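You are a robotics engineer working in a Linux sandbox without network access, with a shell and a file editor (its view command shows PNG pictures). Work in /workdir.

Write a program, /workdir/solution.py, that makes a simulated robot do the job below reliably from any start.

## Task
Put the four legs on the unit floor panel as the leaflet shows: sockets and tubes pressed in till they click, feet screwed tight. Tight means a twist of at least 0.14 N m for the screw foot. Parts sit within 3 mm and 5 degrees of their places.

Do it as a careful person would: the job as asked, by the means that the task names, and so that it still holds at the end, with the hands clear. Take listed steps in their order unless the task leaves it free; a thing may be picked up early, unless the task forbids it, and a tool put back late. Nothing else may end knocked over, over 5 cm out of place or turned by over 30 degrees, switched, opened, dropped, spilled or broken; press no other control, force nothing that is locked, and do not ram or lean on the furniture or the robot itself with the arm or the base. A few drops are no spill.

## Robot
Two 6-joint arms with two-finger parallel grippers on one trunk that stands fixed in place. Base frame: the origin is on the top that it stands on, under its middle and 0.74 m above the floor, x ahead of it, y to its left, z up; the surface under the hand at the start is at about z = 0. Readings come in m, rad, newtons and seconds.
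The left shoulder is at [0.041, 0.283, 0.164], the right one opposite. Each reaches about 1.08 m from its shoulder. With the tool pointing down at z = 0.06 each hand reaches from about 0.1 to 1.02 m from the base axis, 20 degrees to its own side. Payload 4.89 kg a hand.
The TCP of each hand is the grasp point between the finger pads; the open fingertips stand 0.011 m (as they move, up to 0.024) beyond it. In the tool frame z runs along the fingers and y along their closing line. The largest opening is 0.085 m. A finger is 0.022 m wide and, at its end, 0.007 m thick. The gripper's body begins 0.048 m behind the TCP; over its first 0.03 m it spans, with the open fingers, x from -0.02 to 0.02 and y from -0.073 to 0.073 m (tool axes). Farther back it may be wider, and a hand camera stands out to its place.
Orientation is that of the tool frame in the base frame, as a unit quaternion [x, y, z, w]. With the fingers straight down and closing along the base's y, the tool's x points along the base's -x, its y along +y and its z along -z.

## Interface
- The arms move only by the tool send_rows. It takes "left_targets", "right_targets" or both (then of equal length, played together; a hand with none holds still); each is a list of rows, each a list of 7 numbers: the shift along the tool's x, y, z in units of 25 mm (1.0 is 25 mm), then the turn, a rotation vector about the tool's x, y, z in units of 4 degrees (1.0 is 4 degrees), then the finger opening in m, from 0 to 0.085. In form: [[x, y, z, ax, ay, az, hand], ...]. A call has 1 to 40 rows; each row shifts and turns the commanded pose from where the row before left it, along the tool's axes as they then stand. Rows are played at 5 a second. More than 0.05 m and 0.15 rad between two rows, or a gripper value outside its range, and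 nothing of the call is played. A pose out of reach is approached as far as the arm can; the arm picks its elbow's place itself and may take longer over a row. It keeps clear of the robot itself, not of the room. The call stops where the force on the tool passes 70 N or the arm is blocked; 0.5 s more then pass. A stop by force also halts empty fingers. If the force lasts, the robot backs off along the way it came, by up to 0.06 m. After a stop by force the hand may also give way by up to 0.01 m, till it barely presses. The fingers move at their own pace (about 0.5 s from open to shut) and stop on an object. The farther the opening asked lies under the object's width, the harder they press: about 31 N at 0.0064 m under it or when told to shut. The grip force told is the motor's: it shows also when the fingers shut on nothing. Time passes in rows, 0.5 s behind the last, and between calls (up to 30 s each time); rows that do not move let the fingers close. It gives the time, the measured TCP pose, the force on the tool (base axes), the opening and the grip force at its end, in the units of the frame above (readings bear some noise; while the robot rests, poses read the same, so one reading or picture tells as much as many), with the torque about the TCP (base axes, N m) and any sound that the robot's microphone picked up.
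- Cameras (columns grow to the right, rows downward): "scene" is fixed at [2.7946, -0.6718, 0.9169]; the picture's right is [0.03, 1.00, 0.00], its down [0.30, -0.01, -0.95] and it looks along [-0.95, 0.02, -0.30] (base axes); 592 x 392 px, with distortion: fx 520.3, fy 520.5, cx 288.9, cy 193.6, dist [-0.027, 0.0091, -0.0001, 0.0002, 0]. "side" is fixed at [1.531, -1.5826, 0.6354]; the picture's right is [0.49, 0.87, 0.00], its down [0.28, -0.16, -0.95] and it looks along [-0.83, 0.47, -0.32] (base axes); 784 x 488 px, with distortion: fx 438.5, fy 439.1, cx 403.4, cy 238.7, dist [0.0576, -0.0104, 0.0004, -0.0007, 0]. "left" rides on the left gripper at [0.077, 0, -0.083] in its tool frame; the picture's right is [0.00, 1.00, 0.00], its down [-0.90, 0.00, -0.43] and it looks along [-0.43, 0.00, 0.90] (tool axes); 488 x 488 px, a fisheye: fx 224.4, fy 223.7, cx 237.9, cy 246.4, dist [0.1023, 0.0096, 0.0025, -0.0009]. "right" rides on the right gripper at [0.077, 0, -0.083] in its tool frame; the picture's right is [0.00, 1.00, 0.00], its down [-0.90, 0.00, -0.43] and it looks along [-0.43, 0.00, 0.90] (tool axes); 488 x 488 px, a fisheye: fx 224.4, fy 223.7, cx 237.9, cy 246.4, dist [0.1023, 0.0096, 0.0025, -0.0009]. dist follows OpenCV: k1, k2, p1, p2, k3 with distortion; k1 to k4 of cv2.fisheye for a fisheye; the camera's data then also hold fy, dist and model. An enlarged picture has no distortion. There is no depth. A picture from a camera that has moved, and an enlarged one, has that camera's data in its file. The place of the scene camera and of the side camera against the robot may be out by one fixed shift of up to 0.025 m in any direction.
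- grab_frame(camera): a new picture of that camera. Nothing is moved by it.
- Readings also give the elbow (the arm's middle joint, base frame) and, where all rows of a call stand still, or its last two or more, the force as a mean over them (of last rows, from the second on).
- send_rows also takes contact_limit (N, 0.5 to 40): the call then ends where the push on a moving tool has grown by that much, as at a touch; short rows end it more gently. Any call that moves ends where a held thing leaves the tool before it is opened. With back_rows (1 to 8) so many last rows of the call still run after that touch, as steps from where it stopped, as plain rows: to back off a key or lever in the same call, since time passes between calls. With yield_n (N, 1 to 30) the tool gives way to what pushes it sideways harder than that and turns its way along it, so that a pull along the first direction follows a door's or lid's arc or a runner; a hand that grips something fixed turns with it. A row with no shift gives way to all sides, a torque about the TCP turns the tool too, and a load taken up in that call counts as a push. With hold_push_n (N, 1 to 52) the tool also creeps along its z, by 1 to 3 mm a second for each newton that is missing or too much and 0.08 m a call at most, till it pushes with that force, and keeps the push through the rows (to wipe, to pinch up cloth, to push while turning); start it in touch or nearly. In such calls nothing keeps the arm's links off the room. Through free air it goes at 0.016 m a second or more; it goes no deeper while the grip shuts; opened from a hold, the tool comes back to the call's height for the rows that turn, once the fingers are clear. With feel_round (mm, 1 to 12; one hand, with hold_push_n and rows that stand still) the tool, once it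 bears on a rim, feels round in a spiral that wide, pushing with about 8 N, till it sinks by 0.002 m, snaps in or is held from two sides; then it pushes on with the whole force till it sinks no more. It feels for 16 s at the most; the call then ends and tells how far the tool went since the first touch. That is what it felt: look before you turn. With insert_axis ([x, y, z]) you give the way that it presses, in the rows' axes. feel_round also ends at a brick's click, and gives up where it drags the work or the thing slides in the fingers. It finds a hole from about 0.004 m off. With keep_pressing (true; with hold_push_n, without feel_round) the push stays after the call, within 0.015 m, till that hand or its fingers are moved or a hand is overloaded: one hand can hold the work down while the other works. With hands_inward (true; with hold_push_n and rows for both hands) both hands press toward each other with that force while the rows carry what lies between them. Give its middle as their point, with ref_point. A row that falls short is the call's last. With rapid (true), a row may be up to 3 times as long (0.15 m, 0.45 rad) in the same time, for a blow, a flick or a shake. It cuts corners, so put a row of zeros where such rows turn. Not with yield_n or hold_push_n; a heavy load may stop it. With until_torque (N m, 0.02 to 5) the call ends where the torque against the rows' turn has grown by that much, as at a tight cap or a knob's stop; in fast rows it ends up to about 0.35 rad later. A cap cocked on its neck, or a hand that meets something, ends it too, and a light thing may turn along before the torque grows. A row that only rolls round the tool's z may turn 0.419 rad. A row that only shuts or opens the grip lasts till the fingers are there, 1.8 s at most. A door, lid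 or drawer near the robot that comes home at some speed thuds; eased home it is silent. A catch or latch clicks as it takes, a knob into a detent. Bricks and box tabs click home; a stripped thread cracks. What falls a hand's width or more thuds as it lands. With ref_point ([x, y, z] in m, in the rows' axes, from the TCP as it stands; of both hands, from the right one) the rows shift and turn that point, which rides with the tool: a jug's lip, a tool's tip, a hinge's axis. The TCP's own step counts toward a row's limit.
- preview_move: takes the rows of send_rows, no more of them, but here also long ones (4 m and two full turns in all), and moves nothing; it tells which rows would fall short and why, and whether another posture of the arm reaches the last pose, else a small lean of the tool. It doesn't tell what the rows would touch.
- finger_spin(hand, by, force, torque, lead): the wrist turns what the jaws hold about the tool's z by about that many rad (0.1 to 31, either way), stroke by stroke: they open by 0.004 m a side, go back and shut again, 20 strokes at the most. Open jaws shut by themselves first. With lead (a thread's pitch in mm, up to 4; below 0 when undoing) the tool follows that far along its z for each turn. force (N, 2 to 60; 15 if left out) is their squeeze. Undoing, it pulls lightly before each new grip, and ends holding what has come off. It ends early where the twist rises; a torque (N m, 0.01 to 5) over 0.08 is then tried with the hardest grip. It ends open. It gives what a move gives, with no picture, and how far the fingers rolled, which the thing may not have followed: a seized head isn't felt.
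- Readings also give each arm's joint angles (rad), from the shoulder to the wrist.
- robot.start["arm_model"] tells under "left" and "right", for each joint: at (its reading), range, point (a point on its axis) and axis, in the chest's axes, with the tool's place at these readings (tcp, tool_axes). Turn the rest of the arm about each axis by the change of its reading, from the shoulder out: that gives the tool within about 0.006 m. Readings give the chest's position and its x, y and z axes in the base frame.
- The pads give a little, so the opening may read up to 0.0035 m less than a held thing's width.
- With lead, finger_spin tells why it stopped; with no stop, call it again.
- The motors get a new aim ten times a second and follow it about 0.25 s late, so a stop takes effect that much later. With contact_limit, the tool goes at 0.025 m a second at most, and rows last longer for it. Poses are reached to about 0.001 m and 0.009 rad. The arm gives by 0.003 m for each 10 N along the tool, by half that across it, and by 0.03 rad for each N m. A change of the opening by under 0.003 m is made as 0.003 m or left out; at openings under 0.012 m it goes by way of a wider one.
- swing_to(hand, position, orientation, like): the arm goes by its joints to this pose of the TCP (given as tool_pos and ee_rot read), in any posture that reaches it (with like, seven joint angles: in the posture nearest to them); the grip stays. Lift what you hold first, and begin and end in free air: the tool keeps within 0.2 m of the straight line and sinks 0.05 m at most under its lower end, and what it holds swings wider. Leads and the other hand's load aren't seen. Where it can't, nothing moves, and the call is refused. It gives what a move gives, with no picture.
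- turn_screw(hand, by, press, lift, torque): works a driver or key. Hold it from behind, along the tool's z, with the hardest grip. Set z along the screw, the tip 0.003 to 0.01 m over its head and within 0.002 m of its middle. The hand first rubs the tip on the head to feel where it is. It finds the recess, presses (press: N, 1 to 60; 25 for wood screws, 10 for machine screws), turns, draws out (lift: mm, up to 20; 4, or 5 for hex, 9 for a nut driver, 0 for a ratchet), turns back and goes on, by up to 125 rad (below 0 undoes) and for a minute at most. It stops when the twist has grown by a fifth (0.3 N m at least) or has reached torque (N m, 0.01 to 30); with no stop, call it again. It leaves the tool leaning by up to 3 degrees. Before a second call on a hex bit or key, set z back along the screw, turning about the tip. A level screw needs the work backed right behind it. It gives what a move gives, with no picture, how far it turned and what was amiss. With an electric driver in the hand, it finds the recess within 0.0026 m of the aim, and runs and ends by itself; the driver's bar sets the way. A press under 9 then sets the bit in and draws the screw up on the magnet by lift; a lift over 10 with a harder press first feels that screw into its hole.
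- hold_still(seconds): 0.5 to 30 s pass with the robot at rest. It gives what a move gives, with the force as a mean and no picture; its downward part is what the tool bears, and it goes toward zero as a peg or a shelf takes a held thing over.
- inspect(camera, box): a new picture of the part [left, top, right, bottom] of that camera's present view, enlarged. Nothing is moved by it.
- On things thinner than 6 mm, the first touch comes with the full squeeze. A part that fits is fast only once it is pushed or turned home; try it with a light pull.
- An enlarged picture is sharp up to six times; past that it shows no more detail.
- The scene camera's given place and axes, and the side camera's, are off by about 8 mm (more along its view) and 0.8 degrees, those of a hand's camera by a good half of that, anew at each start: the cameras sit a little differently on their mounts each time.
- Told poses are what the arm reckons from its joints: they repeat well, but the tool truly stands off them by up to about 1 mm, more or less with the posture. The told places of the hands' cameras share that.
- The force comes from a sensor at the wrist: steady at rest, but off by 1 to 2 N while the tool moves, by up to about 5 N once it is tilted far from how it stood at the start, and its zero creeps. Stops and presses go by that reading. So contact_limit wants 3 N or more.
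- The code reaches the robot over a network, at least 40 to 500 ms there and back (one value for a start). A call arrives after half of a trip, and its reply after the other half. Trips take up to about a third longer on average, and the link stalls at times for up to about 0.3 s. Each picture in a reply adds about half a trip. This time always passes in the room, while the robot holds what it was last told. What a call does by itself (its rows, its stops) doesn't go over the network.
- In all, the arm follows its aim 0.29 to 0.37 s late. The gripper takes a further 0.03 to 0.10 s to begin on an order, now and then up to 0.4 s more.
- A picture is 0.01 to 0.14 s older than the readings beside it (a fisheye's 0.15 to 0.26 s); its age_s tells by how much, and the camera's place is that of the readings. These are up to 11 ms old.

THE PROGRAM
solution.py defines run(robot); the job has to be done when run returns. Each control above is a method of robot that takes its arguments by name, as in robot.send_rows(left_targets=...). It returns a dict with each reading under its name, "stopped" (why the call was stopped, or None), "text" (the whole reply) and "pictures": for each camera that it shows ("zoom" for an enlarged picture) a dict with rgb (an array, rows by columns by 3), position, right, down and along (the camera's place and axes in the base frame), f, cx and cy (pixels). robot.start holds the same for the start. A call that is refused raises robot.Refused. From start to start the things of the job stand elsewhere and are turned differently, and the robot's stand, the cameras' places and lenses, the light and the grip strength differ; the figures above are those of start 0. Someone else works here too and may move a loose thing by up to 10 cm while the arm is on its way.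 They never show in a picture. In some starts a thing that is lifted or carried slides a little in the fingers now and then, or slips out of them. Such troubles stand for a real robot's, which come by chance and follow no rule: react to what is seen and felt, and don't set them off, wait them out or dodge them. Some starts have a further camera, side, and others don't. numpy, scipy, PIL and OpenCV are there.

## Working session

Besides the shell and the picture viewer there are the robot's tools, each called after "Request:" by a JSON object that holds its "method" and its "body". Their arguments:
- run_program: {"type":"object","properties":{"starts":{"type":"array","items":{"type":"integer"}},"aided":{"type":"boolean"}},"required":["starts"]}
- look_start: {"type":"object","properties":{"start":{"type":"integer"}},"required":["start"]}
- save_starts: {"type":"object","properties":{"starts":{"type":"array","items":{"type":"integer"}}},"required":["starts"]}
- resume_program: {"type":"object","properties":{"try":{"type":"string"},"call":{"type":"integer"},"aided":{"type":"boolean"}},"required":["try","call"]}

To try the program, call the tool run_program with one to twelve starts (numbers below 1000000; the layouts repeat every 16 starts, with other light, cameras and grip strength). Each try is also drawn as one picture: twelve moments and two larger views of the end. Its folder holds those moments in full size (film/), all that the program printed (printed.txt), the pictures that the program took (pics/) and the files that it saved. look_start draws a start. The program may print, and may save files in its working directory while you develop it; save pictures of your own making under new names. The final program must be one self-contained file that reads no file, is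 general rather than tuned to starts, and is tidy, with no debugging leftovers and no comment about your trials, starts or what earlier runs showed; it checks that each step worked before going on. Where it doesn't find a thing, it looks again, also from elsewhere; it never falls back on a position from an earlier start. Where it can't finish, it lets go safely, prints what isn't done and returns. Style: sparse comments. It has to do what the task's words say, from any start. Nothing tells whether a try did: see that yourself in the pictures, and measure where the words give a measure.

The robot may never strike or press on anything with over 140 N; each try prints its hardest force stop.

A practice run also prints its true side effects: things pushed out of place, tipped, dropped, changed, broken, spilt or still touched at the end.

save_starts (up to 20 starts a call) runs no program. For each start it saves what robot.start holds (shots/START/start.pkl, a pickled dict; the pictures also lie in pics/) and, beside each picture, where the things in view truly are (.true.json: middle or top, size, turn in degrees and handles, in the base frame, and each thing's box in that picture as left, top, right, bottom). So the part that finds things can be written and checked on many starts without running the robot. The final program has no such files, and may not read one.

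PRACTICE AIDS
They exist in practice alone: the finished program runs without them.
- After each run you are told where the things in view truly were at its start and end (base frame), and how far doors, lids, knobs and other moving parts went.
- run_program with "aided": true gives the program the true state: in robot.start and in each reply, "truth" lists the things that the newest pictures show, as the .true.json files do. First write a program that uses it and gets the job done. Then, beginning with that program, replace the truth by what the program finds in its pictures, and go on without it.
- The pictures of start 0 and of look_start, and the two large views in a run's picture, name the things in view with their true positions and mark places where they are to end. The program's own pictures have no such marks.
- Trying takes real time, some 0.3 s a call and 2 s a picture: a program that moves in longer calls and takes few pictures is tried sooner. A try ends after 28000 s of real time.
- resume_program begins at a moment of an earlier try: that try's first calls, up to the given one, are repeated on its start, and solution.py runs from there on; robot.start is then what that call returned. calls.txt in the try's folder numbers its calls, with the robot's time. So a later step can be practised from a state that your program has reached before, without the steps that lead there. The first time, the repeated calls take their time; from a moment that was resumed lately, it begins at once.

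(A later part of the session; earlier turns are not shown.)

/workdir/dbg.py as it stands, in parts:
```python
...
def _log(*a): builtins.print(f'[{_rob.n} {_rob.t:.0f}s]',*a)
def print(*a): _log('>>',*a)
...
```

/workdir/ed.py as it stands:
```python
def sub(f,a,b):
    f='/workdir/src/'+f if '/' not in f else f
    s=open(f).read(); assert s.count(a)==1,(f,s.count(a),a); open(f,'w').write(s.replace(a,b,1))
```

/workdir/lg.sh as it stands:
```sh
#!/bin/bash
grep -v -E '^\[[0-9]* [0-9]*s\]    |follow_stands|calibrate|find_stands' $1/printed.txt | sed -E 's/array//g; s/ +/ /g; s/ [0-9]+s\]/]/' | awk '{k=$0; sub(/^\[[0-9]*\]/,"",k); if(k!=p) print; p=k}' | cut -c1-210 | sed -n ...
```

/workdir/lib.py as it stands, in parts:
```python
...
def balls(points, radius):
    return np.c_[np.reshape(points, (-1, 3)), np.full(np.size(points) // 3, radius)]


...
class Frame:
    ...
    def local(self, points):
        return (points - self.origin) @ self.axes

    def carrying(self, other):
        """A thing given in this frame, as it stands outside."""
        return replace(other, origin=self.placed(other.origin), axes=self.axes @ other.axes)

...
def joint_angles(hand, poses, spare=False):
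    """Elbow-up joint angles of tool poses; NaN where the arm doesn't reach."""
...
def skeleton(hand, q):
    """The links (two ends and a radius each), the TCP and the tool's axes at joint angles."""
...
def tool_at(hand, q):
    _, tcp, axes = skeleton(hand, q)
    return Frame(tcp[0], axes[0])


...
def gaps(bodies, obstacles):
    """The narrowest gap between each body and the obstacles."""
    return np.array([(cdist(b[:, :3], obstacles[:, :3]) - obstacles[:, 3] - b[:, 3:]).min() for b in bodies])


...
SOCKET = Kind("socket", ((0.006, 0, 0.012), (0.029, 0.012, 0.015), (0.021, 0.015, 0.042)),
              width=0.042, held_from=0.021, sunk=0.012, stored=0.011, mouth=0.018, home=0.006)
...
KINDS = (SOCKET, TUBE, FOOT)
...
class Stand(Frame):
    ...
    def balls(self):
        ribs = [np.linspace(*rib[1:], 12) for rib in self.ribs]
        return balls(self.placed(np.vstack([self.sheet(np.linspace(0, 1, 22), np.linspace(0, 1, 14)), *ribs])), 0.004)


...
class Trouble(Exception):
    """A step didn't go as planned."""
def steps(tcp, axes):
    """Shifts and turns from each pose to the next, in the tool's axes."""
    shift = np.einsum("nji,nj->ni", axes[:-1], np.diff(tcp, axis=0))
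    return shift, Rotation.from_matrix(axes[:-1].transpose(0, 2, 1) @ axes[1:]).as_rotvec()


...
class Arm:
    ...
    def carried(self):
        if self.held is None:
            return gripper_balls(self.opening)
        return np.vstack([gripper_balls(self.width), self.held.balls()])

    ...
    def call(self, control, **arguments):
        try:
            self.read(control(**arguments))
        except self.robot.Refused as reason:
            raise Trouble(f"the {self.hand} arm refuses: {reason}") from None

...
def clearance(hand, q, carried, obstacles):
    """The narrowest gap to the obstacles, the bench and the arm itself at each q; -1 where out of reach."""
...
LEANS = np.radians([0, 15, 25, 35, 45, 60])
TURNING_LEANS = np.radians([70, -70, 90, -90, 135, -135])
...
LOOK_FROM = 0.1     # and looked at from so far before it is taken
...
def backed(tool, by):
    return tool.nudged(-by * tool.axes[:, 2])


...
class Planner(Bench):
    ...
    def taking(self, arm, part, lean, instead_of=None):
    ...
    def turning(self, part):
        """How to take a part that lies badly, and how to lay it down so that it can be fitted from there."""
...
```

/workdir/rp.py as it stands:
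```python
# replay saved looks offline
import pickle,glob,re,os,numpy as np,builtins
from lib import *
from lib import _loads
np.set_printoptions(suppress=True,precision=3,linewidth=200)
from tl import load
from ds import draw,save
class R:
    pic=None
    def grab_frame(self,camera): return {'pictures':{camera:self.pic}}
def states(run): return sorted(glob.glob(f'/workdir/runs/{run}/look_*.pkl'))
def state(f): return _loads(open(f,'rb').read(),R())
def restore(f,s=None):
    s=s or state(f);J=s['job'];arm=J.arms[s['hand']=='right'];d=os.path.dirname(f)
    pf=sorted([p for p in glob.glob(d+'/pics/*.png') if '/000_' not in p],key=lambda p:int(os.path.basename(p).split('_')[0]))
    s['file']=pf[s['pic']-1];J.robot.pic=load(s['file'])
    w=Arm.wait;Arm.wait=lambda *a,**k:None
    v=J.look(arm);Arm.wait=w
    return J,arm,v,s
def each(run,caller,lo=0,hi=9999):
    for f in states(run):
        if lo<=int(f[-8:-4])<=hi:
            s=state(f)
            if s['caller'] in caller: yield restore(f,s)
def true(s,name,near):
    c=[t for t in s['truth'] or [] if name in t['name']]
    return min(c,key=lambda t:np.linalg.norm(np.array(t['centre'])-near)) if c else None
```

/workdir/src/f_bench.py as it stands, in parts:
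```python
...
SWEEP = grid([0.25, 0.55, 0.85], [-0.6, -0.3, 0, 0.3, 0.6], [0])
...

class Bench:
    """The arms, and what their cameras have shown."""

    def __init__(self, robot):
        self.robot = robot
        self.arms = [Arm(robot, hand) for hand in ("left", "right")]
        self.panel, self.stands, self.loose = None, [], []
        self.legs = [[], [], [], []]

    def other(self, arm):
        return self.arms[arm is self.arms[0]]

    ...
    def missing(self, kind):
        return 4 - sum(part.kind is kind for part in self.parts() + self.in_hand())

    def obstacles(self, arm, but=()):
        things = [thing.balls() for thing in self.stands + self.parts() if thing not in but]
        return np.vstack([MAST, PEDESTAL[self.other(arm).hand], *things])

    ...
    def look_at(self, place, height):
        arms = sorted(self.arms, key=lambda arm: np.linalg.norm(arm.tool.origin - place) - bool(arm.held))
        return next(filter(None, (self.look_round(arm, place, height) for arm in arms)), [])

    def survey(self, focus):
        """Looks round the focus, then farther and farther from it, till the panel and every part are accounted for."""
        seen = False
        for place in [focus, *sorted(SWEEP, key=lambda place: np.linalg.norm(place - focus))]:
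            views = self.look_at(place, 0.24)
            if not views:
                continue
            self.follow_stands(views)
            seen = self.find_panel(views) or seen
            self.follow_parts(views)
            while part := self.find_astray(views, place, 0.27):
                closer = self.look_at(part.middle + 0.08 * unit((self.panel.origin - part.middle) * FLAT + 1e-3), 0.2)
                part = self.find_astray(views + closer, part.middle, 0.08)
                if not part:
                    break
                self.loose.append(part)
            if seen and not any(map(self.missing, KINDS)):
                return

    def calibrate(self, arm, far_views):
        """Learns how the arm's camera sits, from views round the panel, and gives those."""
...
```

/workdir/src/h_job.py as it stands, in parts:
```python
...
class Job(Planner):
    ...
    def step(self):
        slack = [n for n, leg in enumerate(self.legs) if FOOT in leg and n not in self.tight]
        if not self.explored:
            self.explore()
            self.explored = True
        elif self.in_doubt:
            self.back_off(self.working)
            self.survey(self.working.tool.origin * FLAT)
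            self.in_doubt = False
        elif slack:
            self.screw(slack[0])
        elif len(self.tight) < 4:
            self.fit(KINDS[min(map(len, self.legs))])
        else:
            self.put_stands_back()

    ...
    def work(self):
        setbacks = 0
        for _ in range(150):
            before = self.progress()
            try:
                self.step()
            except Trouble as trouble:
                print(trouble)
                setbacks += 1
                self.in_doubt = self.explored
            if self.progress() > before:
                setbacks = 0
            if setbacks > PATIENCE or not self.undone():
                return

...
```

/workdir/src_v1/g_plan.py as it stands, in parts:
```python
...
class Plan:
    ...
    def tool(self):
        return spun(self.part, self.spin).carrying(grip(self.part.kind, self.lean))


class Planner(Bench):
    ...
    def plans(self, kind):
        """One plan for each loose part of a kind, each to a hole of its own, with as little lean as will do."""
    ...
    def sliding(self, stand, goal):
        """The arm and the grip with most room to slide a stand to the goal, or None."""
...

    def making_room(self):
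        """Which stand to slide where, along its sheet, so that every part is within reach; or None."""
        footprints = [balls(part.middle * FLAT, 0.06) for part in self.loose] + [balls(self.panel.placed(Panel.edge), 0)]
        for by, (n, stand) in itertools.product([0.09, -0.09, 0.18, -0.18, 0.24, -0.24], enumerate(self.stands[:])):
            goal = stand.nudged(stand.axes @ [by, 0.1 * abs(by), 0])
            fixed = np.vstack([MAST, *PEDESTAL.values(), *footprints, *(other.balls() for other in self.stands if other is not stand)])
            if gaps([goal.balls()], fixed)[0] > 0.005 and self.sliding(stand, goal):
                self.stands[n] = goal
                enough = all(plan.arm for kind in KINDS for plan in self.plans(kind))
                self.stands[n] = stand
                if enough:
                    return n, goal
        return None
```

```bash
cd /workdir; cat > /tmp/e.py <<'E'
from ed import sub
sub('h_job.py','''            self.explored = True
''','''            self.explored, self.in_doubt = True, any(map(self.missing, KINDS))
''')
sub('g_plan.py','''    def making_room(self):
        """Which stand to slide where, along its sheet, so that every part is within reach; or None."""
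''','''    def out_of_reach(self):
        return sum(not plan.arm for kind in KINDS for plan in self.plans(kind))

    def making_room(self):
        """Which stand to slide where, along its sheet, to bring most parts within reach; or None."""
        fewest, best = self.out_of_reach(), None
''')
sub('g_plan.py','''            if gaps([goal.balls()], fixed)[0] > 0.005 and self.sliding(stand, goal):
                self.stands[n] = goal
                enough = all(plan.arm for kind in KINDS for plan in self.plans(kind))
                self.stands[n] = stand
                if enough:
                    return n, goal
        return None
''','''            if fewest and gaps([goal.balls()], fixed)[0] > 0.005 and self.sliding(stand, goal):
                self.stands[n] = goal
                count = self.out_of_reach()
                self.stands[n] = stand
                if count < fewest:
                    fewest, best = count, (n, goal)
        return best
''')
sub('f_bench.py','''class Bench:
''','''class Lost(Exception):
    """Something can't be found, however long it is looked for."""


class Bench:
''')
sub('f_bench.py','''        for place in [focus, *sorted(SWEEP, key=lambda place: np.linalg.norm(place - focus))]:
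            views = self.look_at(place, 0.24)
''','''        places = [focus, *sorted(SWEEP, key=lambda place: np.linalg.norm(place - focus))]
        for height, place in itertools.product((0.24, 0.35), places):
            views = self.look_at(place, height)
''')
sub('f_bench.py','''            if seen and not any(map(self.missing, KINDS)):
                return
''','''            if seen and not any(map(self.missing, KINDS)):
                return
        raise Lost("nowhere to be seen: " + (", ".join(kind.name for kind in KINDS if self.missing(kind)) or "panel"))
''')
sub('h_job.py','''                self.in_doubt = self.explored
''','''                self.in_doubt = self.explored
            except Lost as loss:
                print(loss)
                return
''')
E
PYTHONPATH=. python3 /tmp/e.py
cat > h3.py <<'E'
# test hook: drop parts on purpose, in mid-move
_P_DROP={'socket':0.5,'tube':0.0,'foot':0.7};_drop={'at':None};_rng=None
_pk=Job.pick
def _pick(s,p):
    global _rng
    if _rng is None: _rng=np.random.default_rng(int(abs(s.arms[0].mount[0])*1e7))
    _drop['at']=None
    if not p.part.fallen and _rng.random()<_P_DROP[p.part.kind.name]: _drop['at']=_rng.uniform(0.02,0.4)
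    _pk(s,p)
Job.pick=_pick
_fo=Arm.follow
def _follow(s,path,**o):
    if s.held and _drop['at'] is not None and not o and not np.isnan(path).any():
        d=np.r_[0,np.cumsum(np.linalg.norm(np.diff(skeleton(s.hand,path)[1],axis=0),axis=1))]
        if d[-1]>_drop['at']:
            k=min(int(np.searchsorted(d,_drop['at'])),36);_drop['at']=None
            _,tcp,axes=skeleton(s.hand,path[1:k+4])
            shift,turn=steps(np.vstack([s.tool.origin,tcp]),np.concatenate([[s.tool.axes],axes]))
            op=[0 if n<k-1 else min(s.width+0.02,.085) for n in range(len(shift))]
            _log('>> DROP',s.held.kind.name,tool_at(s.hand,path[k]).carrying(s.held).middle)
            s.call(s.robot.send_rows,**{s.hand+'_targets':np.c_[shift/0.025,np.degrees(turn)/4,op].tolist()})
            name,s.held=s.held.kind.name,None
            raise Trouble(f'the {name} has left')
        _drop['at']-=d[-1]
    _fo(s,path,**o)
Arm.follow=_follow
Job.screw=lambda s,h:s.tight.add(h)
E
./mk.sh dbg - h3.py
```

```text
1461
```

Request:
{"method": "run_program", "body": {"starts": [128,139,129,143], "aided": true}}

```text
start 128: the program ran to its end; ended at 532 s after 203 calls; force stops 0; side effects: none; picture: runs/026_start128/film.png
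truly, at the start (base frame, m): unit floor panel middle [0.522, -0.13, 0.009], turned 129.0 degrees; leg socket middle [0.732, -0.463, 0.032], turned 126.0 degrees; leg tube middle [0.886, -0.353, 0.059], turned 126.0 degrees; screw foot middle [0.293, -0.011, 0.037], turned 135.0 degrees; leg socket middle [0.673, -0.382, 0.032], turned 126.0 degrees; leg tube middle [0.428, 0.124, 0.059], turned 135.0 degrees; screw foot middle [0.223, 0.06, 0.037], turned 135.0 degrees; leg socket middle [0.806, -0.41, 0.032], turned 126.0 degrees; leg tube middle [0.828, -0.271, 0.059], turned 126.0 degrees; screw foot middle [0.359, 0.054, 0.037], turned 135.0 degrees; leg socket middle [0.748, -0.328, 0.032], turned 126.0 degrees; leg tube middle [0.357, 0.194, 0.059], turned 135.0 degrees; screw foot middle [0.288, 0.125, 0.037], turned 135.0 degrees; unit floor leaflet middle [0.298, -0.334, 0.133], turned 142.0 degrees; unit floor parts board middle [0.784, -0.364, 0.013], turned 126.0 degrees; unit floor parts board middle [0.329, 0.095, 0.023], turned 135.0 degrees
truly, at the end (base frame, m): unit floor panel middle [0.522, -0.13, 0.009], turned 129.0 degrees; leg socket middle [0.732, -0.463, 0.032], turned 126.0 degrees; leg tube middle [0.886, -0.353, 0.059], turned 126.0 degrees; screw foot middle [0.293, -0.011, 0.037], turned 135.0 degrees; leg socket middle [0.673, -0.382, 0.032], turned 126.0 degrees; leg tube middle [0.428, 0.124, 0.059], turned 135.0 degrees; screw foot middle [0.223, 0.06, 0.037], turned 135.0 degrees; leg socket middle [0.806, -0.41, 0.032], turned 126.0 degrees; leg tube middle [0.828, -0.271, 0.059], turned 126.0 degrees; screw foot middle [0.359, 0.054, 0.037], turned 135.0 degrees; leg socket middle [0.748, -0.328, 0.032], turned 126.0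 degrees; leg tube middle [0.357, 0.194, 0.059], turned 135.0 degrees; screw foot middle [0.288, 0.125, 0.037], turned 135.0 degrees
truly, parts that move: brown spares box tuck flap turns from 90 (shut) to 0 (open) degrees: -0 at the start, -0 to -0 on the way, -0 at the end
[30 52s] find_stands [(array([ 0.2941, -0.3372]), 142.2)]
[52 96s] calibrate right [-5.3  3.7 -0.7 -4.1  0.4 -5.7] views 7
[74 139s] calibrate left [-4.7 -4.2 -3.2 -2.6  6.3 -9.2] views 7
[74 139s] find_stands [(array([ 0.2985, -0.3341]), 142.3), (array([-0.2193, -0.2759]), -134.7)]
[74 139s] find_stored missing [0, 0, 0]
[75 175s] slide 0 [ 0.4299 -0.4584  0.    ]
[82 230s]    l cont=15 p=[ 0.2435 -0.3773  0.2563] F=[-1.9 -0.4  4.6] Tz=0.19 w=0.0027  
[97 254s] pick socket [ 0.8072 -0.4101  0.032 ] right spin 345 lean -0 hole 0 cost 0.50
[98 261s] >> no free way for the right arm
[99 265s] survey [ 0.0395 -0.2285  0.    ]
[111 289s] pick socket [ 0.8072 -0.4101  0.032 ] right spin 345 lean -0 hole 0 cost 0.20
[111 289s] >> no free way for the right arm
[112 297s] survey [ 0.0396 -0.2278  0.    ]
[125 324s] pick socket [ 0.8072 -0.4101  0.032 ] right spin 345 lean -0 hole 0 cost 0.20
[125 324s] >> no free way for the right arm
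[126 332s] survey [ 0.0401 -0.2274  0.    ]
[138 358s] pick socket [ 0.8072 -0.4101  0.032 ] right spin 345 lean -0 hole 0 cost 0.20
[138 358s] >> no free way for the right arm
[139 367s] survey [ 0.0402 -0.2272  0.    ]
[151 393s] pick socket [ 0.8072 -0.4101  0.032 ] right spin 345 lean -0 hole 0 cost 0.20
[151 393s] >> no free way for the right arm
[152 401s] survey [ 0.0403 -0.2271  0.    ]
[164 427s] pick socket [ 0.8072 -0.4101  0.032 ] right spin 345 lean -0 hole 0 cost 0.20
[164 427s] >> no free way for the right arm
[165 435s] survey [ 0.0405 -0.2274  0.    ]
[178 462s] pick socket [ 0.8072 -0.4101  0.032 ] right spin 345 lean -0 hole 0 cost 0.20
[178 462s] >> no free way for the right arm
[179 471s] slide 0 [ 0.2985 -0.3341  0.    ]
[187 500s]    l cont=15 p=[ 0.112  -0.2538  0.2561] F=[ 1.9 -3.1  4.9] Tz=0.13 w=0.0027  
[203 532s] >> ['legs without their socket: 4', 'legs without their tube: 4', 'legs without their foot: 4', 'feet not tight: 4']
[203 532s] end

start 139: the program ran to its end; ended at 1447 s after 599 calls; force stops 0; side effects: none; picture: runs/026_start139/film.png
truly, at the start (base frame, m): unit floor panel middle [0.759, -0.231, 0.009], turned 81.0 degrees; leg socket middle [0.707, -0.627, 0.032], turned 91.0 degrees; leg tube middle [0.897, -0.623, 0.059], turned 91.0 degrees; screw foot middle [0.707, 0.027, 0.037], turned 87.0 degrees; leg socket middle [0.705, -0.527, 0.032], turned 91.0 degrees; leg tube middle [0.897, 0.015, 0.059], turned 87.0 degrees; screw foot middle [0.713, 0.126, 0.037], turned 87.0 degrees; leg socket middle [0.799, -0.625, 0.032], turned 91.0 degrees; leg tube middle [0.895, -0.523, 0.059], turned 91.0 degrees; screw foot middle [0.799, 0.021, 0.037], turned 87.0 degrees; leg socket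 middle [0.797, -0.525, 0.032], turned 91.0 degrees; leg tube middle [0.903, 0.115, 0.059], turned 87.0 degrees; screw foot middle [0.805, 0.121, 0.037], turned 87.0 degrees; unit floor leaflet middle [0.402, -0.281, 0.133], turned 100.0 degrees; brown spares box left lid wing middle [0.46, 0.409, 0.002], turned to 0.0 degrees (shut 90.0, open 0.0); brown spares box tuck flap middle [0.34, 0.318, 0.002], turned to -0.0 degrees (shut 90.0, open 0.0)
truly, at the end (base frame, m): unit floor panel middle [0.759, -0.231, 0.009], turned 80.0 degrees; leg socket middle [0.836, -0.336, 0.027], turned 116.0 degrees; leg tube middle [0.836, -0.336, 0.074], turned 107.0 degrees; screw foot middle [0.836, -0.336, 0.128], turned 55.0 degrees; leg socket middle [0.649, -0.304, 0.027], turned 110.0 degrees; leg tube middle [0.866, -0.158, 0.074], turned 78.0 degrees; screw foot middle [0.866, -0.158, 0.128], turned 84.0 degrees; leg socket middle [0.866, -0.158, 0.027], turned 75.0 degrees; leg tube middle [0.649, -0.304, 0.074], turned 113.0 degrees; screw foot middle [0.649, -0.304, 0.128], turned 56.0 degrees; leg socket middle [0.679, -0.127, 0.027], turned 131.0 degrees; leg tube middle [0.679, -0.127, 0.074], turned 76.0 degrees; screw foot middle [0.679, -0.127, 0.128], turned 70.0 degrees; brown spares box front wall middle [0.34, 0.703, 0.002], turned to 0.0 degrees (shut 90.0, open 0.0)
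truly, parts that move: brown spares box left lid wing turns from 90 (shut) to 0 (open) degrees: 0 at the start, 0 to 0 on the way, 0 at the end; brown spares box tuck flap turns from 90 (shut) to 0 (open) degrees: -0 at the start, -0 to -0 on the way, -0 at the end; brown spares box front wall turns from 90 (shut) to 0 (open) degrees: 0 at the start, 0 to 0 on the way, 0 at the end
] pick foot [0.7084 0.0269 0.037 ] right spin 30 lean -0 hole 1 cost 0.53
[455 1104s] >> DROP foot [0.7075 0.0269 0.1447]
[456 1107s] >> the foot has left
[457 1108s] survey [0.709  0.0274 0.    ]
[469 1132s] find_astray 4 [0.71 0.03] [0, 0, 1] ('foot', array([0.71 , 0.023, 0.04 ]), array([-0.16,  0.27,  0.95]), 212, 'err [ 3.1 -4.4  2.8] tilt 0')
[481 1164s] find_astray 8 [0.71 0.02] [0, 0, 1] ('foot', array([0.708, 0.027, 0.037]), array([0., 0., 1.]), 410, 'err [0.5 0.1 0. ] tilt 0')
[481 1164s] pick foot [0.7075 0.0271 0.037 ] right spin 45 lean -0 hole 2 cost 0.60
[491 1193s] hold err [ 0.8 -0.2 -0.1] tilt 0 
[494 1201s]    r cont=5 p=[ 0.8369 -0.3362  0.1603] F=[-0.2 -1.1 -3.3] Tz=-0.02 w=0.0536 the force on the tool changed by as  
[496 1204s] pick foot [0.714 0.127 0.037] right spin 30 lean -0 hole 1 cost 0.51
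[504 1222s] >> DROP foot [0.6916 0.0573 0.218 ]
[505 1224s]    r  p=[ 0.6851 -0.0006  0.2493] F=[-0.2  0.3  0.3] Tz=-0.04 w=0.0728  ['heard: thud']
[505 1224s] >> the foot has left
[506 1226s] survey [ 0.6851 -0.0003  0.    ]
[518 1250s] find_astray 4 [ 0.69 -0.  ] [0, 0, 1] ('foot', array([0.689, 0.097, 0.064]), array([-0.23,  0.86,  0.45]), 117, 'err [ 0.6 -0.2  0.4] tilt 63')
[531 1282s] find_astray 8 [0.69 0.1 ] [0, 0, 1] ('foot', array([0.688, 0.097, 0.064]), array([-0.24,  0.86,  0.45]), 194, 'err [ 0.5 -0.2  0.4] tilt 63')
[531 1282s] pick foot [0.6885 0.0968 0.0644] right spin 270 lean -45 hole 3 cost 2.06
[541 1307s] hold err [ 0.3 -0.   0.1] tilt 1 
[544 1315s]    r cont=5 p=[ 0.8665 -0.1661  0.1618] F=[ 0.9 -0.1 -0.2] Tz=0.06 w=0.0536 the force on the tool changed by as  
[546 1319s] pick foot [0.8004 0.0216 0.037 ] right spin 30 lean -0 hole 1 cost 0.45
[554 1337s] >> DROP foot [0.797  0.0202 0.0903]
[555 1339s] >> the foot has left
[557 1344s]    r cont=10 p=[0.7915 0.0167 0.2252] F=[-0.3  0.1  0. ] Tz=-0.03 w=0.0853  
[557 1344s] survey [0.7915 0.0167 0.    ]
[569 1367s] find_astray 4 [0.79 0.02] [0, 0, 1] ('foot', array([0.799, 0.022, 0.037]), array([0., 0., 1.]), 213, 'err [ 0.9 -0.1  0.4] tilt 0')
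[581 1399s] find_astray 8 [0.8  0.02] [0, 0, 1] ('foot', array([0.799, 0.022, 0.037]), array([0., 0., 1.]), 343, 'err [ 0.9 -0.1  0.4] tilt 0')
[581 1399s] pick foot [0.7989 0.0219 0.0374] right spin 30 lean -0 hole 1 cost 0.74
[592 1429s] hold err [ 0.  -0.3  0.6] tilt 0 
[595 1437s]    r cont=5 p=[ 0.6502 -0.3047  0.1596] F=[-0.1  0.1  0.9] Tz=-0.02 w=0.0527 the force on the tool changed by as  
[599 1446s] >> done
[599 1446s] end

start 129: the program ran to its end; ended at 1004 s after 488 calls; force stops 0; side effects: none; picture: runs/026_start129/film.png
truly, at the start (base frame, m): unit floor panel middle [0.496, -0.081, 0.009], turned 130.0 degrees; leg socket middle [0.716, -0.357, 0.032], turned 133.0 degrees; leg tube middle [0.856, -0.229, 0.059], turned 133.0 degrees; screw foot middle [0.293, 0.06, 0.037], turned 135.0 degrees; leg socket middle [0.649, -0.284, 0.032], turned 133.0 degrees; leg tube middle [0.428, 0.194, 0.059], turned 135.0 degrees; screw foot middle [0.223, 0.131, 0.037], turned 135.0 degrees; leg socket middle [0.784, -0.295, 0.032], turned 133.0 degrees; leg tube middle [0.789, -0.155, 0.059], turned 133.0 degrees; screw foot middle [0.359, 0.125, 0.037], turned 135.0 degrees; leg socket middle [0.716, -0.221, 0.032], turned 133.0 degrees; leg tube middle [0.357, 0.265, 0.059], turned 135.0 degrees; screw foot middle [0.288, 0.196, 0.037], turned 135.0 degrees; unit floor leaflet middle [0.315, -0.345, 0.133], turned 122.0 degrees; unit floor parts board middle [0.756, -0.253, 0.013], turned 133.0 degrees
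truly, at the end (base frame, m): unit floor panel middle [0.493, -0.074, 0.009], turned 128.0 degrees; leg socket middle [0.474, -0.204, 0.027], turned 159.0 degrees; leg tube middle [0.623, -0.086, 0.074], turned 147.0 degrees; screw foot middle [0.474, -0.204, 0.128], turned 135.0 degrees; leg socket middle [0.362, -0.063, 0.027], turned 170.0 degrees; leg tube middle [0.511, 0.055, 0.074], turned 115.0 degrees; screw foot middle [0.362, -0.063, 0.128], turned 142.0 degrees; leg socket middle [0.623, -0.086, 0.027], turned 132.0 degrees; leg tube middle [0.474, -0.204, 0.074], turned 137.0 degrees; screw foot middle [0.623, -0.086, 0.128], turned 111.0 degrees; leg socket middle [0.511, 0.055, 0.027], turned 151.0 degrees; leg tube middle [0.362, -0.063, 0.074], turned 89.0 degrees; screw foot middle [0.511, 0.055, 0.128], turned 120.0 degrees
truly, parts that move: brown spares box left lid wing turns from 90 (shut) to 0 (open) degrees: 0 at the start, 0 to 0 on the way, 0 at the end; brown spares box tuck flap turns from 90 (shut) to 0 (open) degrees: -0 at the start, -0 to -0 on the way, -0 at the end
orce on the tool changed by as  
[365 730s]    l hold=8 p=[0.5093 0.0522 0.1707] F=[ 0.3 -2.7  2.1] Tz=0.03 w=0.054  
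[366 749s]    l hold=8 feel=4 p=[0.5093 0.0527 0.1597] F=[4.7 3.2 6.5] Tz=-0.01 w=0.054  ['left : [0.0006, -0.0001, -0.0001]']
[368 752s] pick foot [0.2235 0.1303 0.037 ] left spin 330 lean -0 hole 2 cost 0.13
[374 763s] >> DROP foot [0.2228 0.132  0.072 ]
[375 765s] >> the foot has left
[377 769s]    l cont=10 p=[0.2235 0.1322 0.1524] F=[ 1.   0.1 -0.2] Tz=0.01 w=0.0847  
[377 769s] survey [0.2235 0.1322 0.    ]
[389 789s] find_astray 4 [0.22 0.13] [0, 0, 1] ('foot', array([0.223, 0.133, 0.037]), array([0., 0., 1.]), 229, 'err [ 0.   1.4 -0.5] tilt 0')
[402 816s] find_astray 8 [0.22 0.13] [0, 0, 1] ('foot', array([0.223, 0.133, 0.037]), array([0., 0., 1.]), 396, 'err [ 0.   1.4 -0.3] tilt 0')
[402 816s] pick foot [0.223  0.1334 0.0367] left spin 315 lean -0 hole 2 cost 0.41
[412 840s] hold err [-0.6  0.4 -0.2] tilt 0 
[415 845s]    l cont=5 p=[ 0.3621 -0.0655  0.1767] F=[ 1.1 -1.9  1. ] Tz=0.01 w=0.0536 the force on the tool changed by as  
[416 847s]    l hold=8 p=[ 0.3615 -0.0654  0.1707] F=[ 0.5 -3.3  2.4] Tz=0.04 w=0.0536  
[417 866s]    l hold=8 feel=4 p=[ 0.3612 -0.0623  0.1593] F=[-6.6  2.6  9. ] Tz=0.0 w=0.0536  ['left : [-0.0006, 0.002, -0.0001]']
[419 869s] pick foot [0.3589 0.1266 0.037 ] left spin 0 lean -0 hole 0 cost 0.25
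[430 888s] hold err [ 0.3 -0.7 -0.4] tilt 1 
[433 895s]    l cont=5 p=[ 0.6228 -0.0862  0.1615] F=[1.4 0.4 0.8] Tz=0.03 w=0.0533 the force on the tool changed by as  
[435 897s] pick foot [0.2938 0.0616 0.037 ] left spin 315 lean -0 hole 3 cost 0.21
[442 910s] >> DROP foot [0.2936 0.0621 0.1086]
[443 911s] >> the foot has left
[445 916s]    l cont=10 p=[0.2937 0.0621 0.243 ] F=[0.5 0.3 0.9] Tz=0.01 w=0.0851  
[445 916s] survey [0.2937 0.0621 0.    ]
[457 935s] find_astray 4 [0.29 0.06] [0, 0, 1] ('foot', array([0.298, 0.058, 0.039]), array([-0.26,  0.16,  0.95]), 234, 'err [ 5.2 -1.   2.1] tilt 0')
[469 961s] find_astray 8 [0.3  0.06] [0, 0, 1] ('foot', array([0.294, 0.061, 0.037]), array([0., 0., 1.]), 385, 'err [ 1.   1.6 -0.4] tilt 0')
[469 961s] pick foot [0.294  0.0606 0.0366] left spin 315 lean -0 hole 3 cost 0.50
[480 986s] hold err [-0.2 -0.1 -0.6] tilt 1 
[483 992s]    l cont=5 p=[ 0.4746 -0.203   0.176 ] F=[-0.3  0.4  0.3] Tz=0.01 w=0.054 the force on the tool changed by as  
[484 994s]    l hold=8 p=[ 0.4744 -0.2027  0.1677] F=[-1.4 -1.4  2.3] Tz=0.04 w=0.054  
[488 1004s] >> done
[488 1004s] end

start 143: the program ran to its end; ended at 1541 s after 685 calls; force stops 0; side effects: none; picture: runs/026_start143/film.png
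truly, at the start (base frame, m): unit floor panel middle [0.532, 0.145, 0.009], turned 140.0 degrees; leg socket middle [0.731, -0.153, 0.032], turned 139.0 degrees; leg tube middle [0.857, -0.011, 0.059], turned 139.0 degrees; screw foot middle [0.289, 0.285, 0.037], turned 135.0 degrees; leg socket middle [0.656, -0.087, 0.032], turned 139.0 degrees; leg tube middle [0.423, 0.42, 0.059], turned 135.0 degrees; screw foot middle [0.218, 0.356, 0.037], turned 135.0 degrees; leg socket middle [0.792, -0.084, 0.032], turned 139.0 degrees; leg tube middle [0.782, 0.056, 0.059], turned 139.0 degrees; screw foot middle [0.354, 0.351, 0.037], turned 135.0 degrees; leg socket middle [0.717, -0.018, 0.032], turned 139.0 degrees; leg tube middle [0.352, 0.491, 0.059], turned 135.0 degrees; screw foot middle [0.283, 0.421, 0.037], turned 135.0 degrees; unit floor leaflet middle [0.351, -0.135, 0.133], turned 153.0 degrees; unit floor parts board middle [0.324, 0.392, 0.023], turned 135.0 degrees; unit floor parts board middle [0.759, -0.045, 0.013], turned 139.0 degrees
truly, at the end (base frame, m): unit floor panel middle [0.531, 0.144, 0.009], turned 140.0 degrees; leg socket middle [0.538, 0.013, 0.027], turned 164.0 degrees; leg tube middle [0.661, 0.157, 0.074], turned 154.0 degrees; screw foot middle [0.4, 0.129, 0.128], turned 105.0 degrees; leg socket middle [0.4, 0.129, 0.027], turned 133.0 degrees; leg tube middle [0.4, 0.129, 0.074], turned 90.0 degrees; screw foot middle [0.523, 0.274, 0.128], turned -169.0 degrees; leg socket middle [0.661, 0.157, 0.027], turned 156.0 degrees; leg tube middle [0.538, 0.013, 0.074], turned 123.0 degrees; screw foot middle [0.661, 0.157, 0.128], turned 106.0 degrees; leg socket middle [0.523, 0.274, 0.027], turned 154.0 degrees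; leg tube middle [0.523, 0.274, 0.074], turned 90.0 degrees; screw foot middle [0.538, 0.379, 0.024], turned -178.0 degrees
truly, parts that move: brown spares box left lid wing turns from 90 (shut) to 0 (open) degrees: 0 at the start, 0 to 0 on the way, 0 at the end; brown spares box tuck flap turns from 90 (shut) to 0 (open) degrees: -0 at the start, -0 to -0 on the way, -0 at the end
t [0.2182 0.3544 0.037 ] left spin 330 lean -25 hole 1 cost 0.99
[496 1047s] >> DROP foot [0.2522 0.3456 0.0877]
[497 1049s] >> the foot has left
[499 1053s]    l cont=10 p=[0.3073 0.3289 0.1962] F=[-1.1  0.9  0.5] Tz=0.0 w=0.0852  
[499 1053s] survey [0.3073 0.3289 0.    ]
[511 1072s] find_astray 4 [0.31 0.33] [0, 0, 1] None
[524 1099s] find_astray 4 [0.25 0.3 ] [0, 0, 1] ('foot', array([0.213, 0.362, 0.056]), array([-0.47,  0.58,  0.67]), 96, 'err [-0.3 -1.6 -0.6] tilt 48')
[536 1125s] find_astray 8 [0.21 0.36] [0, 0, 1] ('foot', array([0.213, 0.362, 0.057]), array([-0.47,  0.57,  0.67]), 139, 'err [-0.2 -1.6 -0.5] tilt 48')
[536 1125s] pick foot [0.2128 0.3624 0.0565] left spin 300 lean -90 hole 0 cost 1.12
[543 1149s] lay [0.2128 0.3624 0.0577] [ 0. -1.  0.]
[545 1157s]    l cont=4 p=[0.2185 0.3386 0.0819] F=[-0.4  1.8  2.6] Tz=0.1 w=0.0536 the force on the tool changed by as  
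[549 1164s]    l cont=10 p=[0.2531 0.3389 0.1922] F=[-1.5  1.1  2. ] Tz=0.05 w=0.0852  
[549 1164s] survey [0.2531 0.3389 0.    ]
[561 1186s] find_astray 4 [0.25 0.34] [0, 0, 1] None
[574 1213s] find_astray 4 [0.25 0.3 ] [0, 0, 1] ('foot', array([0.221, 0.374, 0.061]), array([-0.09, -0.93,  0.35]), 145, 'err [-0.8 -0.7 -1.1] tilt 71')
[586 1240s] find_astray 8 [0.22 0.37] [0, 0, 1] ('foot', array([0.221, 0.374, 0.061]), array([-0.09, -0.93,  0.36]), 264, 'err [-0.9 -0.7 -1.3] tilt 71')
[586 1240s] pick foot [0.2211 0.3743 0.0607] left spin 75 lean -25 hole 1 cost 2.23
[596 1282s] hold err [-1.6 -1.5  0.5] tilt 2 
[599 1287s]    l cont=5 p=[0.5284 0.2764 0.1821] F=[-0.8  1.4  2.6] Tz=0.1 w=0.0541 the force on the tool changed by as  
[600 1289s]    l hold=8 p=[0.5285 0.2764 0.182 ] F=[-1.9  1.2  7.8] Tz=0.11 w=0.0541  
[601 1295s]    l hold=8 feel=4 p=[0.5265 0.2756 0.1626] F=[-0.9  1.4  2.8] Tz=0.16 w=0.0541 it sank and bears again, or is held  ['left : [-0.002, -0.0011, -0.0194]']
[603 1297s] >> no foot is within reach
[604 1312s] survey [0.5524 0.2903 0.    ]
[616 1332s] >> no foot is within reach
[617 1346s] survey [0.552  0.2903 0.    ]
[629 1369s] >> no foot is within reach
[630 1383s] survey [0.5523 0.2902 0.    ]
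[643 1408s] >> no foot is within reach
[644 1422s] survey [0.5523 0.2904 0.    ]
[657 1446s] >> no foot is within reach
[658 1460s] survey [0.5525 0.2908 0.    ]
[670 1484s] >> no foot is within reach
[671 1498s] survey [0.5517 0.2911 0.    ]
[683 1522s] >> no foot is within reach
[685 1541s] >> ['legs without their foot: 1', 'feet not tight: 1']
[685 1541s] end
```

```bash
cd /workdir; for r in 143 139 129; do echo == $r; ./lg.sh runs/026_start$r 1 200 | grep -E 'DROP|astray 8|astray 4 .*None|lay|>> [^tD]|>> the [^sf]' | cut -c1-170; done
```

```text
== 143
[82] >> DROP socket [0.491 0.0519 0.0983]
[109] find_astray 8 [0.51 0.04] [1, 0, 0] ('socket', ([0.506, 0.039, 0.038]), ([0., 0., 1.]), 573, 'err [-0.3 -1.4 -1.2] tilt 0')
[132] >> DROP socket [0.6308 0.1112 0.0921]
[160] find_astray 8 [0.64 0.09] [1, 0, 0] ('socket', ([0.642, 0.095, 0.038]), ([0., 0., 1.]), 462, 'err [ 0. -1.4 -1.4] tilt 0')
[184] >> DROP socket [ 0.5684 -0.0129 0.1044]
[212] find_astray 8 [ 0.59 -0.03] [1, 0, 0] ('socket', ([ 0.586, -0.028, 0.023]), ([ 0.11, -0.1 , 0.99]), 322, 'err [ 0.6 -0.1 0.1] tilt 11')
[237] >> DROP socket [ 0.7827 -0.0667 0.129 ]
[264] find_astray 8 [ 0.79 -0.08] [1, 0, 0] ('socket', ([ 0.793, -0.084, 0.031]), ([0., 0., 1.]), 621, 'err [ 0.1 0.2 -0.6] tilt 0')
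[385] >> DROP foot [0.4779 0.301 0.1906]
[399] find_astray 4 [0.53 0.27] [0, 0, 1] None
[411] find_astray 4 [0.55 0.3 ] [0, 0, 1] None
[424] find_astray 4 [0.55 0. ] [0, 0, 1] None
[436] find_astray 4 [0.25 0.3 ] [0, 0, 1] None
[449] find_astray 4 [0.85 0.3 ] [0, 0, 1] None
[474] find_astray 8 [0.54 0.38] [0, 0, 1] ('foot', ([0.538, 0.378, 0.024]), ([ 0., 0., -1.]), 347, 'err [ 0.4 -0.6 0.1] tilt 180')
[496] >> DROP foot [0.2522 0.3456 0.0877]
[511] find_astray 4 [0.31 0.33] [0, 0, 1] None
[536] find_astray 8 [0.21 0.36] [0, 0, 1] ('foot', ([0.213, 0.362, 0.057]), ([-0.47, 0.57, 0.67]), 139, 'err [-0.2 -1.6 -0.5] tilt 48')
[543] lay [0.2128 0.3624 0.0577] [ 0. -1. 0.]
[561] find_astray 4 [0.25 0.34] [0, 0, 1] None
[586] find_astray 8 [0.22 0.37] [0, 0, 1] ('foot', ([0.221, 0.374, 0.061]), ([-0.09, -0.93, 0.36]), 264, 'err [-0.9 -0.7 -1.3] tilt 71')
[603] >> no foot is within reach
[616] >> no foot is within reach
[629] >> no foot is within reach
[643] >> no foot is within reach
[657] >> no foot is within reach
[670] >> no foot is within reach
[683] >> no foot is within reach
[685] >> ['legs without their foot: 1', 'feet not tight: 1']
== 139
[83] >> DROP socket [ 0.8256 -0.4321 0.109 ]
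[111] find_astray 8 [ 0.82 -0.43] [1, 0, 0] ('socket', ([ 0.824, -0.433, 0.02 ]), ([0., 0., 1.]), 602, 'err [ 1. -0.3 -0.5] tilt 0')
[131] find_astray 4 [ 0.82 -0.43] [1, 0, 0] None
[156] find_astray 8 [ 0.76 -0.41] [1, 0, 0] ('socket', ([ 0.761, -0.407, 0.021]), ([-0.38, 0.24, 0.89]), 528, 'err [ 0.5 -0.7 0. ] tilt 28')
[182] >> DROP socket [ 0.838 -0.3352 0.0892]
[210] find_astray 8 [ 0.84 -0.34] [1, 0, 0] ('socket', ([ 0.838, -0.335, 0.028]), ([0., 0., 1.]), 600, 'err [ 0.1 -0.4 0. ] tilt 0')
[234] >> DROP socket [ 0.7056 -0.5272 0.079 ]
[262] find_astray 8 [ 0.71 -0.53] [1, 0, 0] ('socket', ([ 0.705, -0.527, 0.032]), ([0., 0., 1.]), 636, 'err [ 0.3 -0.1 -0.4] tilt 0')
[302] >> the tube has left the right hand
[329] find_astray 8 [ 0.84 -0.48] [0, 1, 0] ('tube', ([ 0.843, -0.476, 0.057]), ([0., 0., 1.]), 507, 'err [ 0.8 0.1 -1.8] tilt 0')
[404] >> DROP foot [0.8061 0.1211 0.072 ]
[432] find_astray 8 [0.81 0.12] [0, 0, 1] ('foot', ([0.806, 0.122, 0.037]), ([0., 0., 1.]), 367, 'err [ 0.9 0.6 -0.3] tilt 0')
[455] >> DROP foot [0.7075 0.0269 0.1447]
[481] find_astray 8 [0.71 0.02] [0, 0, 1] ('foot', ([0.708, 0.027, 0.037]), ([0., 0., 1.]), 410, 'err [0.5 0.1 0. ] tilt 0')
[504] >> DROP foot [0.6916 0.0573 0.218 ]
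[531] find_astray 8 [0.69 0.1 ] [0, 0, 1] ('foot', ([0.688, 0.097, 0.064]), ([-0.24, 0.86, 0.45]), 194, 'err [ 0.5 -0.2 0.4] tilt 63')
[554] >> DROP foot [0.797 0.0202 0.0903]
[581] find_astray 8 [0.8 0.02] [0, 0, 1] ('foot', ([0.799, 0.022, 0.037]), ([0., 0., 1.]), 343, 'err [ 0.9 -0.1 0.4] tilt 0')
[599] >> done
== 129
[109] find_astray 8 [ 0.65 -0.28] [1, 0, 0] ('socket', ([ 0.648, -0.283, 0.032]), ([0., 0., 1.]), 594, 'err [ 0.2 -0.7 -0.2] tilt 0')
[160] find_astray 8 [ 0.55 -0. ] [1, 0, 0] ('socket', ([ 0.55 , -0.005, 0.039]), ([0., 0., 1.]), 601, 'err [ 0.4 0.3 -0.2] tilt 0')
[183] >> DROP socket [ 0.7169 -0.3571 0.079 ]
[211] find_astray 8 [ 0.72 -0.36] [1, 0, 0] ('socket', ([ 0.717, -0.357, 0.031]), ([0., 0., 1.]), 607, 'err [-0.1 -0.2 -0.5] tilt 0')
[289] >> the tube has left the left hand
[315] find_astray 8 [ 0.67 -0.17] [0, 1, 0] ('tube', ([ 0.673, -0.172, 0.056]), ([0., 0., 1.]), 478, 'err [ 0.7 0.9 -2.7] tilt 0')
[374] >> DROP foot [0.2228 0.132 0.072 ]
[402] find_astray 8 [0.22 0.13] [0, 0, 1] ('foot', ([0.223, 0.133, 0.037]), ([0., 0., 1.]), 396, 'err [ 0. 1.4 -0.3] tilt 0')
[442] >> DROP foot [0.2936 0.0621 0.1086]
[469] find_astray 8 [0.3 0.06] [0, 0, 1] ('foot', ([0.294, 0.061, 0.037]), ([0., 0., 1.]), 385, 'err [ 1. 1.6 -0.4] tilt 0')
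[488] >> done
```

```bash
cd /workdir; cat > tp7.py <<'E'
from rp import *
import time
J=state('runs/026_start143/step_0603.pkl')['job']
for p in J.loose:
    builtins.print(p.middle,p.axes[:,2],p.bottom,J.panel.local(p.middle),J.legs and [len(l) for l in J.legs])
    for arm in J.arms:
        builtins.print(arm.hand,[(int(np.degrees(l)),round(J.taking(arm,p,l)[0].min(),2)) for l in [*TURNING_LEANS,*LEANS,*-LEANS]])
    builtins.print(J.turning(p))
J=state('runs/026_start128/step_0097.pkl')['job']
arm=J.arms[1];builtins.print(arm.joints,J.stands[0].origin)
ob=np.vstack([J.obstacles(arm),J.other(arm).balls()])
for p in J.plans(SOCKET):
    q=joint_angles(p.arm.hand,backed(p.tool,LOOK_FROM).pose)[0];builtins.print(p.arm.hand,p.part.middle,q,clearance('right',q,arm.carried(),ob))
for pan in np.arange(-1.6,2.0,0.2):
    builtins.print(round(pan,1),[round(float(clearance('right',np.array([pan,l,1.2-l,1.2,np.pi/2,0]),arm.carried(),ob)[0]),3) for l in (-.9,-.6,-.3,0,.3,.6,.9)])
E
python3 tp7.py
```

```text
[0.537 0.378 0.024] [ 0.  0. -1.] 0.00011638217491930641 [-0.148  0.183  0.024] [3, 3, 3, 2]
left [(70, np.float64(inf)), (-70, np.float64(inf)), (90, np.float64(inf)), (-90, np.float64(inf)), (135, np.float64(1.49)), (-135, np.float64(inf)), (0, np.float64(inf)), (14, np.float64(inf)), (25, np.float64(inf)), (35, np.float64(inf)), (45, np.float64(inf)), (59, np.float64(inf)), (0, np.float64(inf)), (-14, np.float64(inf)), (-25, np.float64(inf)), (-35, np.float64(inf)), (-45, np.float64(inf)), (-59, np.float64(inf))]
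right [(70, np.float64(inf)), (-70, np.float64(inf)), (90, np.float64(inf)), (-90, np.float64(inf)), (135, np.float64(inf)), (-135, np.float64(inf)), (0, np.float64(inf)), (14, np.float64(inf)), (25, np.float64(inf)), (35, np.float64(inf)), (45, np.float64(inf)), (59, np.float64(inf)), (0, np.float64(inf)), (-14, np.float64(inf)), (-25, np.float64(inf)), (-35, np.float64(inf)), (-45, np.float64(inf)), (-59, np.float64(inf))]
(None, None)
[ 0.913 -0.447  1.047  0.6    1.574  0.915] [ 0.433 -0.458  0.   ]
right [ 0.748 -0.329  0.032] [-0.062  0.527  1.399  1.926  1.571 -0.062] [0.068]
right [ 0.674 -0.383  0.032] [-0.159  0.351  1.664  2.015  1.571 -0.159] [0.079]
right [ 0.733 -0.464  0.032] [-0.265  0.481  1.471  1.952  1.571 -0.004] [0.046]
right [ 0.807 -0.41   0.032] [-0.167  0.653  1.195  1.847  1.571  0.095] [0.037]
-1.6 [-0.009, -0.02, -0.019, -0.005, -0.005, -0.005, -0.005]
-1.4 [0.007, -0.002, -0.013, -0.012, 0.004, 0.007, 0.007]
-1.2 [-0.004, -0.004, -0.004, -0.011, -0.014, -0.004, -0.004]
-1.0 [0.005, 0.005, 0.005, 0.005, -0.018, -0.022, -0.005]
-0.8 [-0.007, 0.028, 0.028, 0.028, 0.0, -0.032, -0.032]
-0.6 [0.003, 0.058, 0.058, 0.058, 0.026, -0.017, -0.049]
-0.4 [-0.008, 0.052, 0.084, 0.084, 0.052, 0.01, -0.026]
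-0.2 [-0.013, 0.039, 0.081, 0.084, 0.08, 0.039, 0.007]
-0.0 [-0.014, 0.031, 0.065, 0.039, 0.068, 0.068, 0.04]
0.2 [-0.009, 0.028, 0.039, -0.023, -0.009, 0.039, 0.039]
0.4 [0.003, 0.017, 0.017, -0.039, -0.062, 0.015, 0.005]
0.6 [0.008, 0.008, 0.008, -0.013, -0.047, -0.034, -0.057]
0.8 [0.019, 0.019, 0.019, 0.019, -0.025, -0.044, -0.065]
1.0 [0.043, 0.043, 0.043, 0.021, -0.016, -0.045, -0.066]
1.2 [0.051, 0.069, 0.066, 0.029, -0.06, -0.069, -0.06]
1.4 [0.05, 0.082, 0.014, 0.043, -0.027, 0.004, -0.081]
1.6 [0.05, 0.084, 0.017, -0.02, 0.01, 0.031, -0.014]
1.8 [0.054, 0.084, 0.047, -0.052, -0.037, 0.01, -0.016]/workdir/lib.py:1079: UserWarning: Gimbal lock detected. Setting third angle to zero since it is not possible to uniquely determine all angles.
  costs, spins = effort(arm, choices, part.kind.width, obstacles)
```

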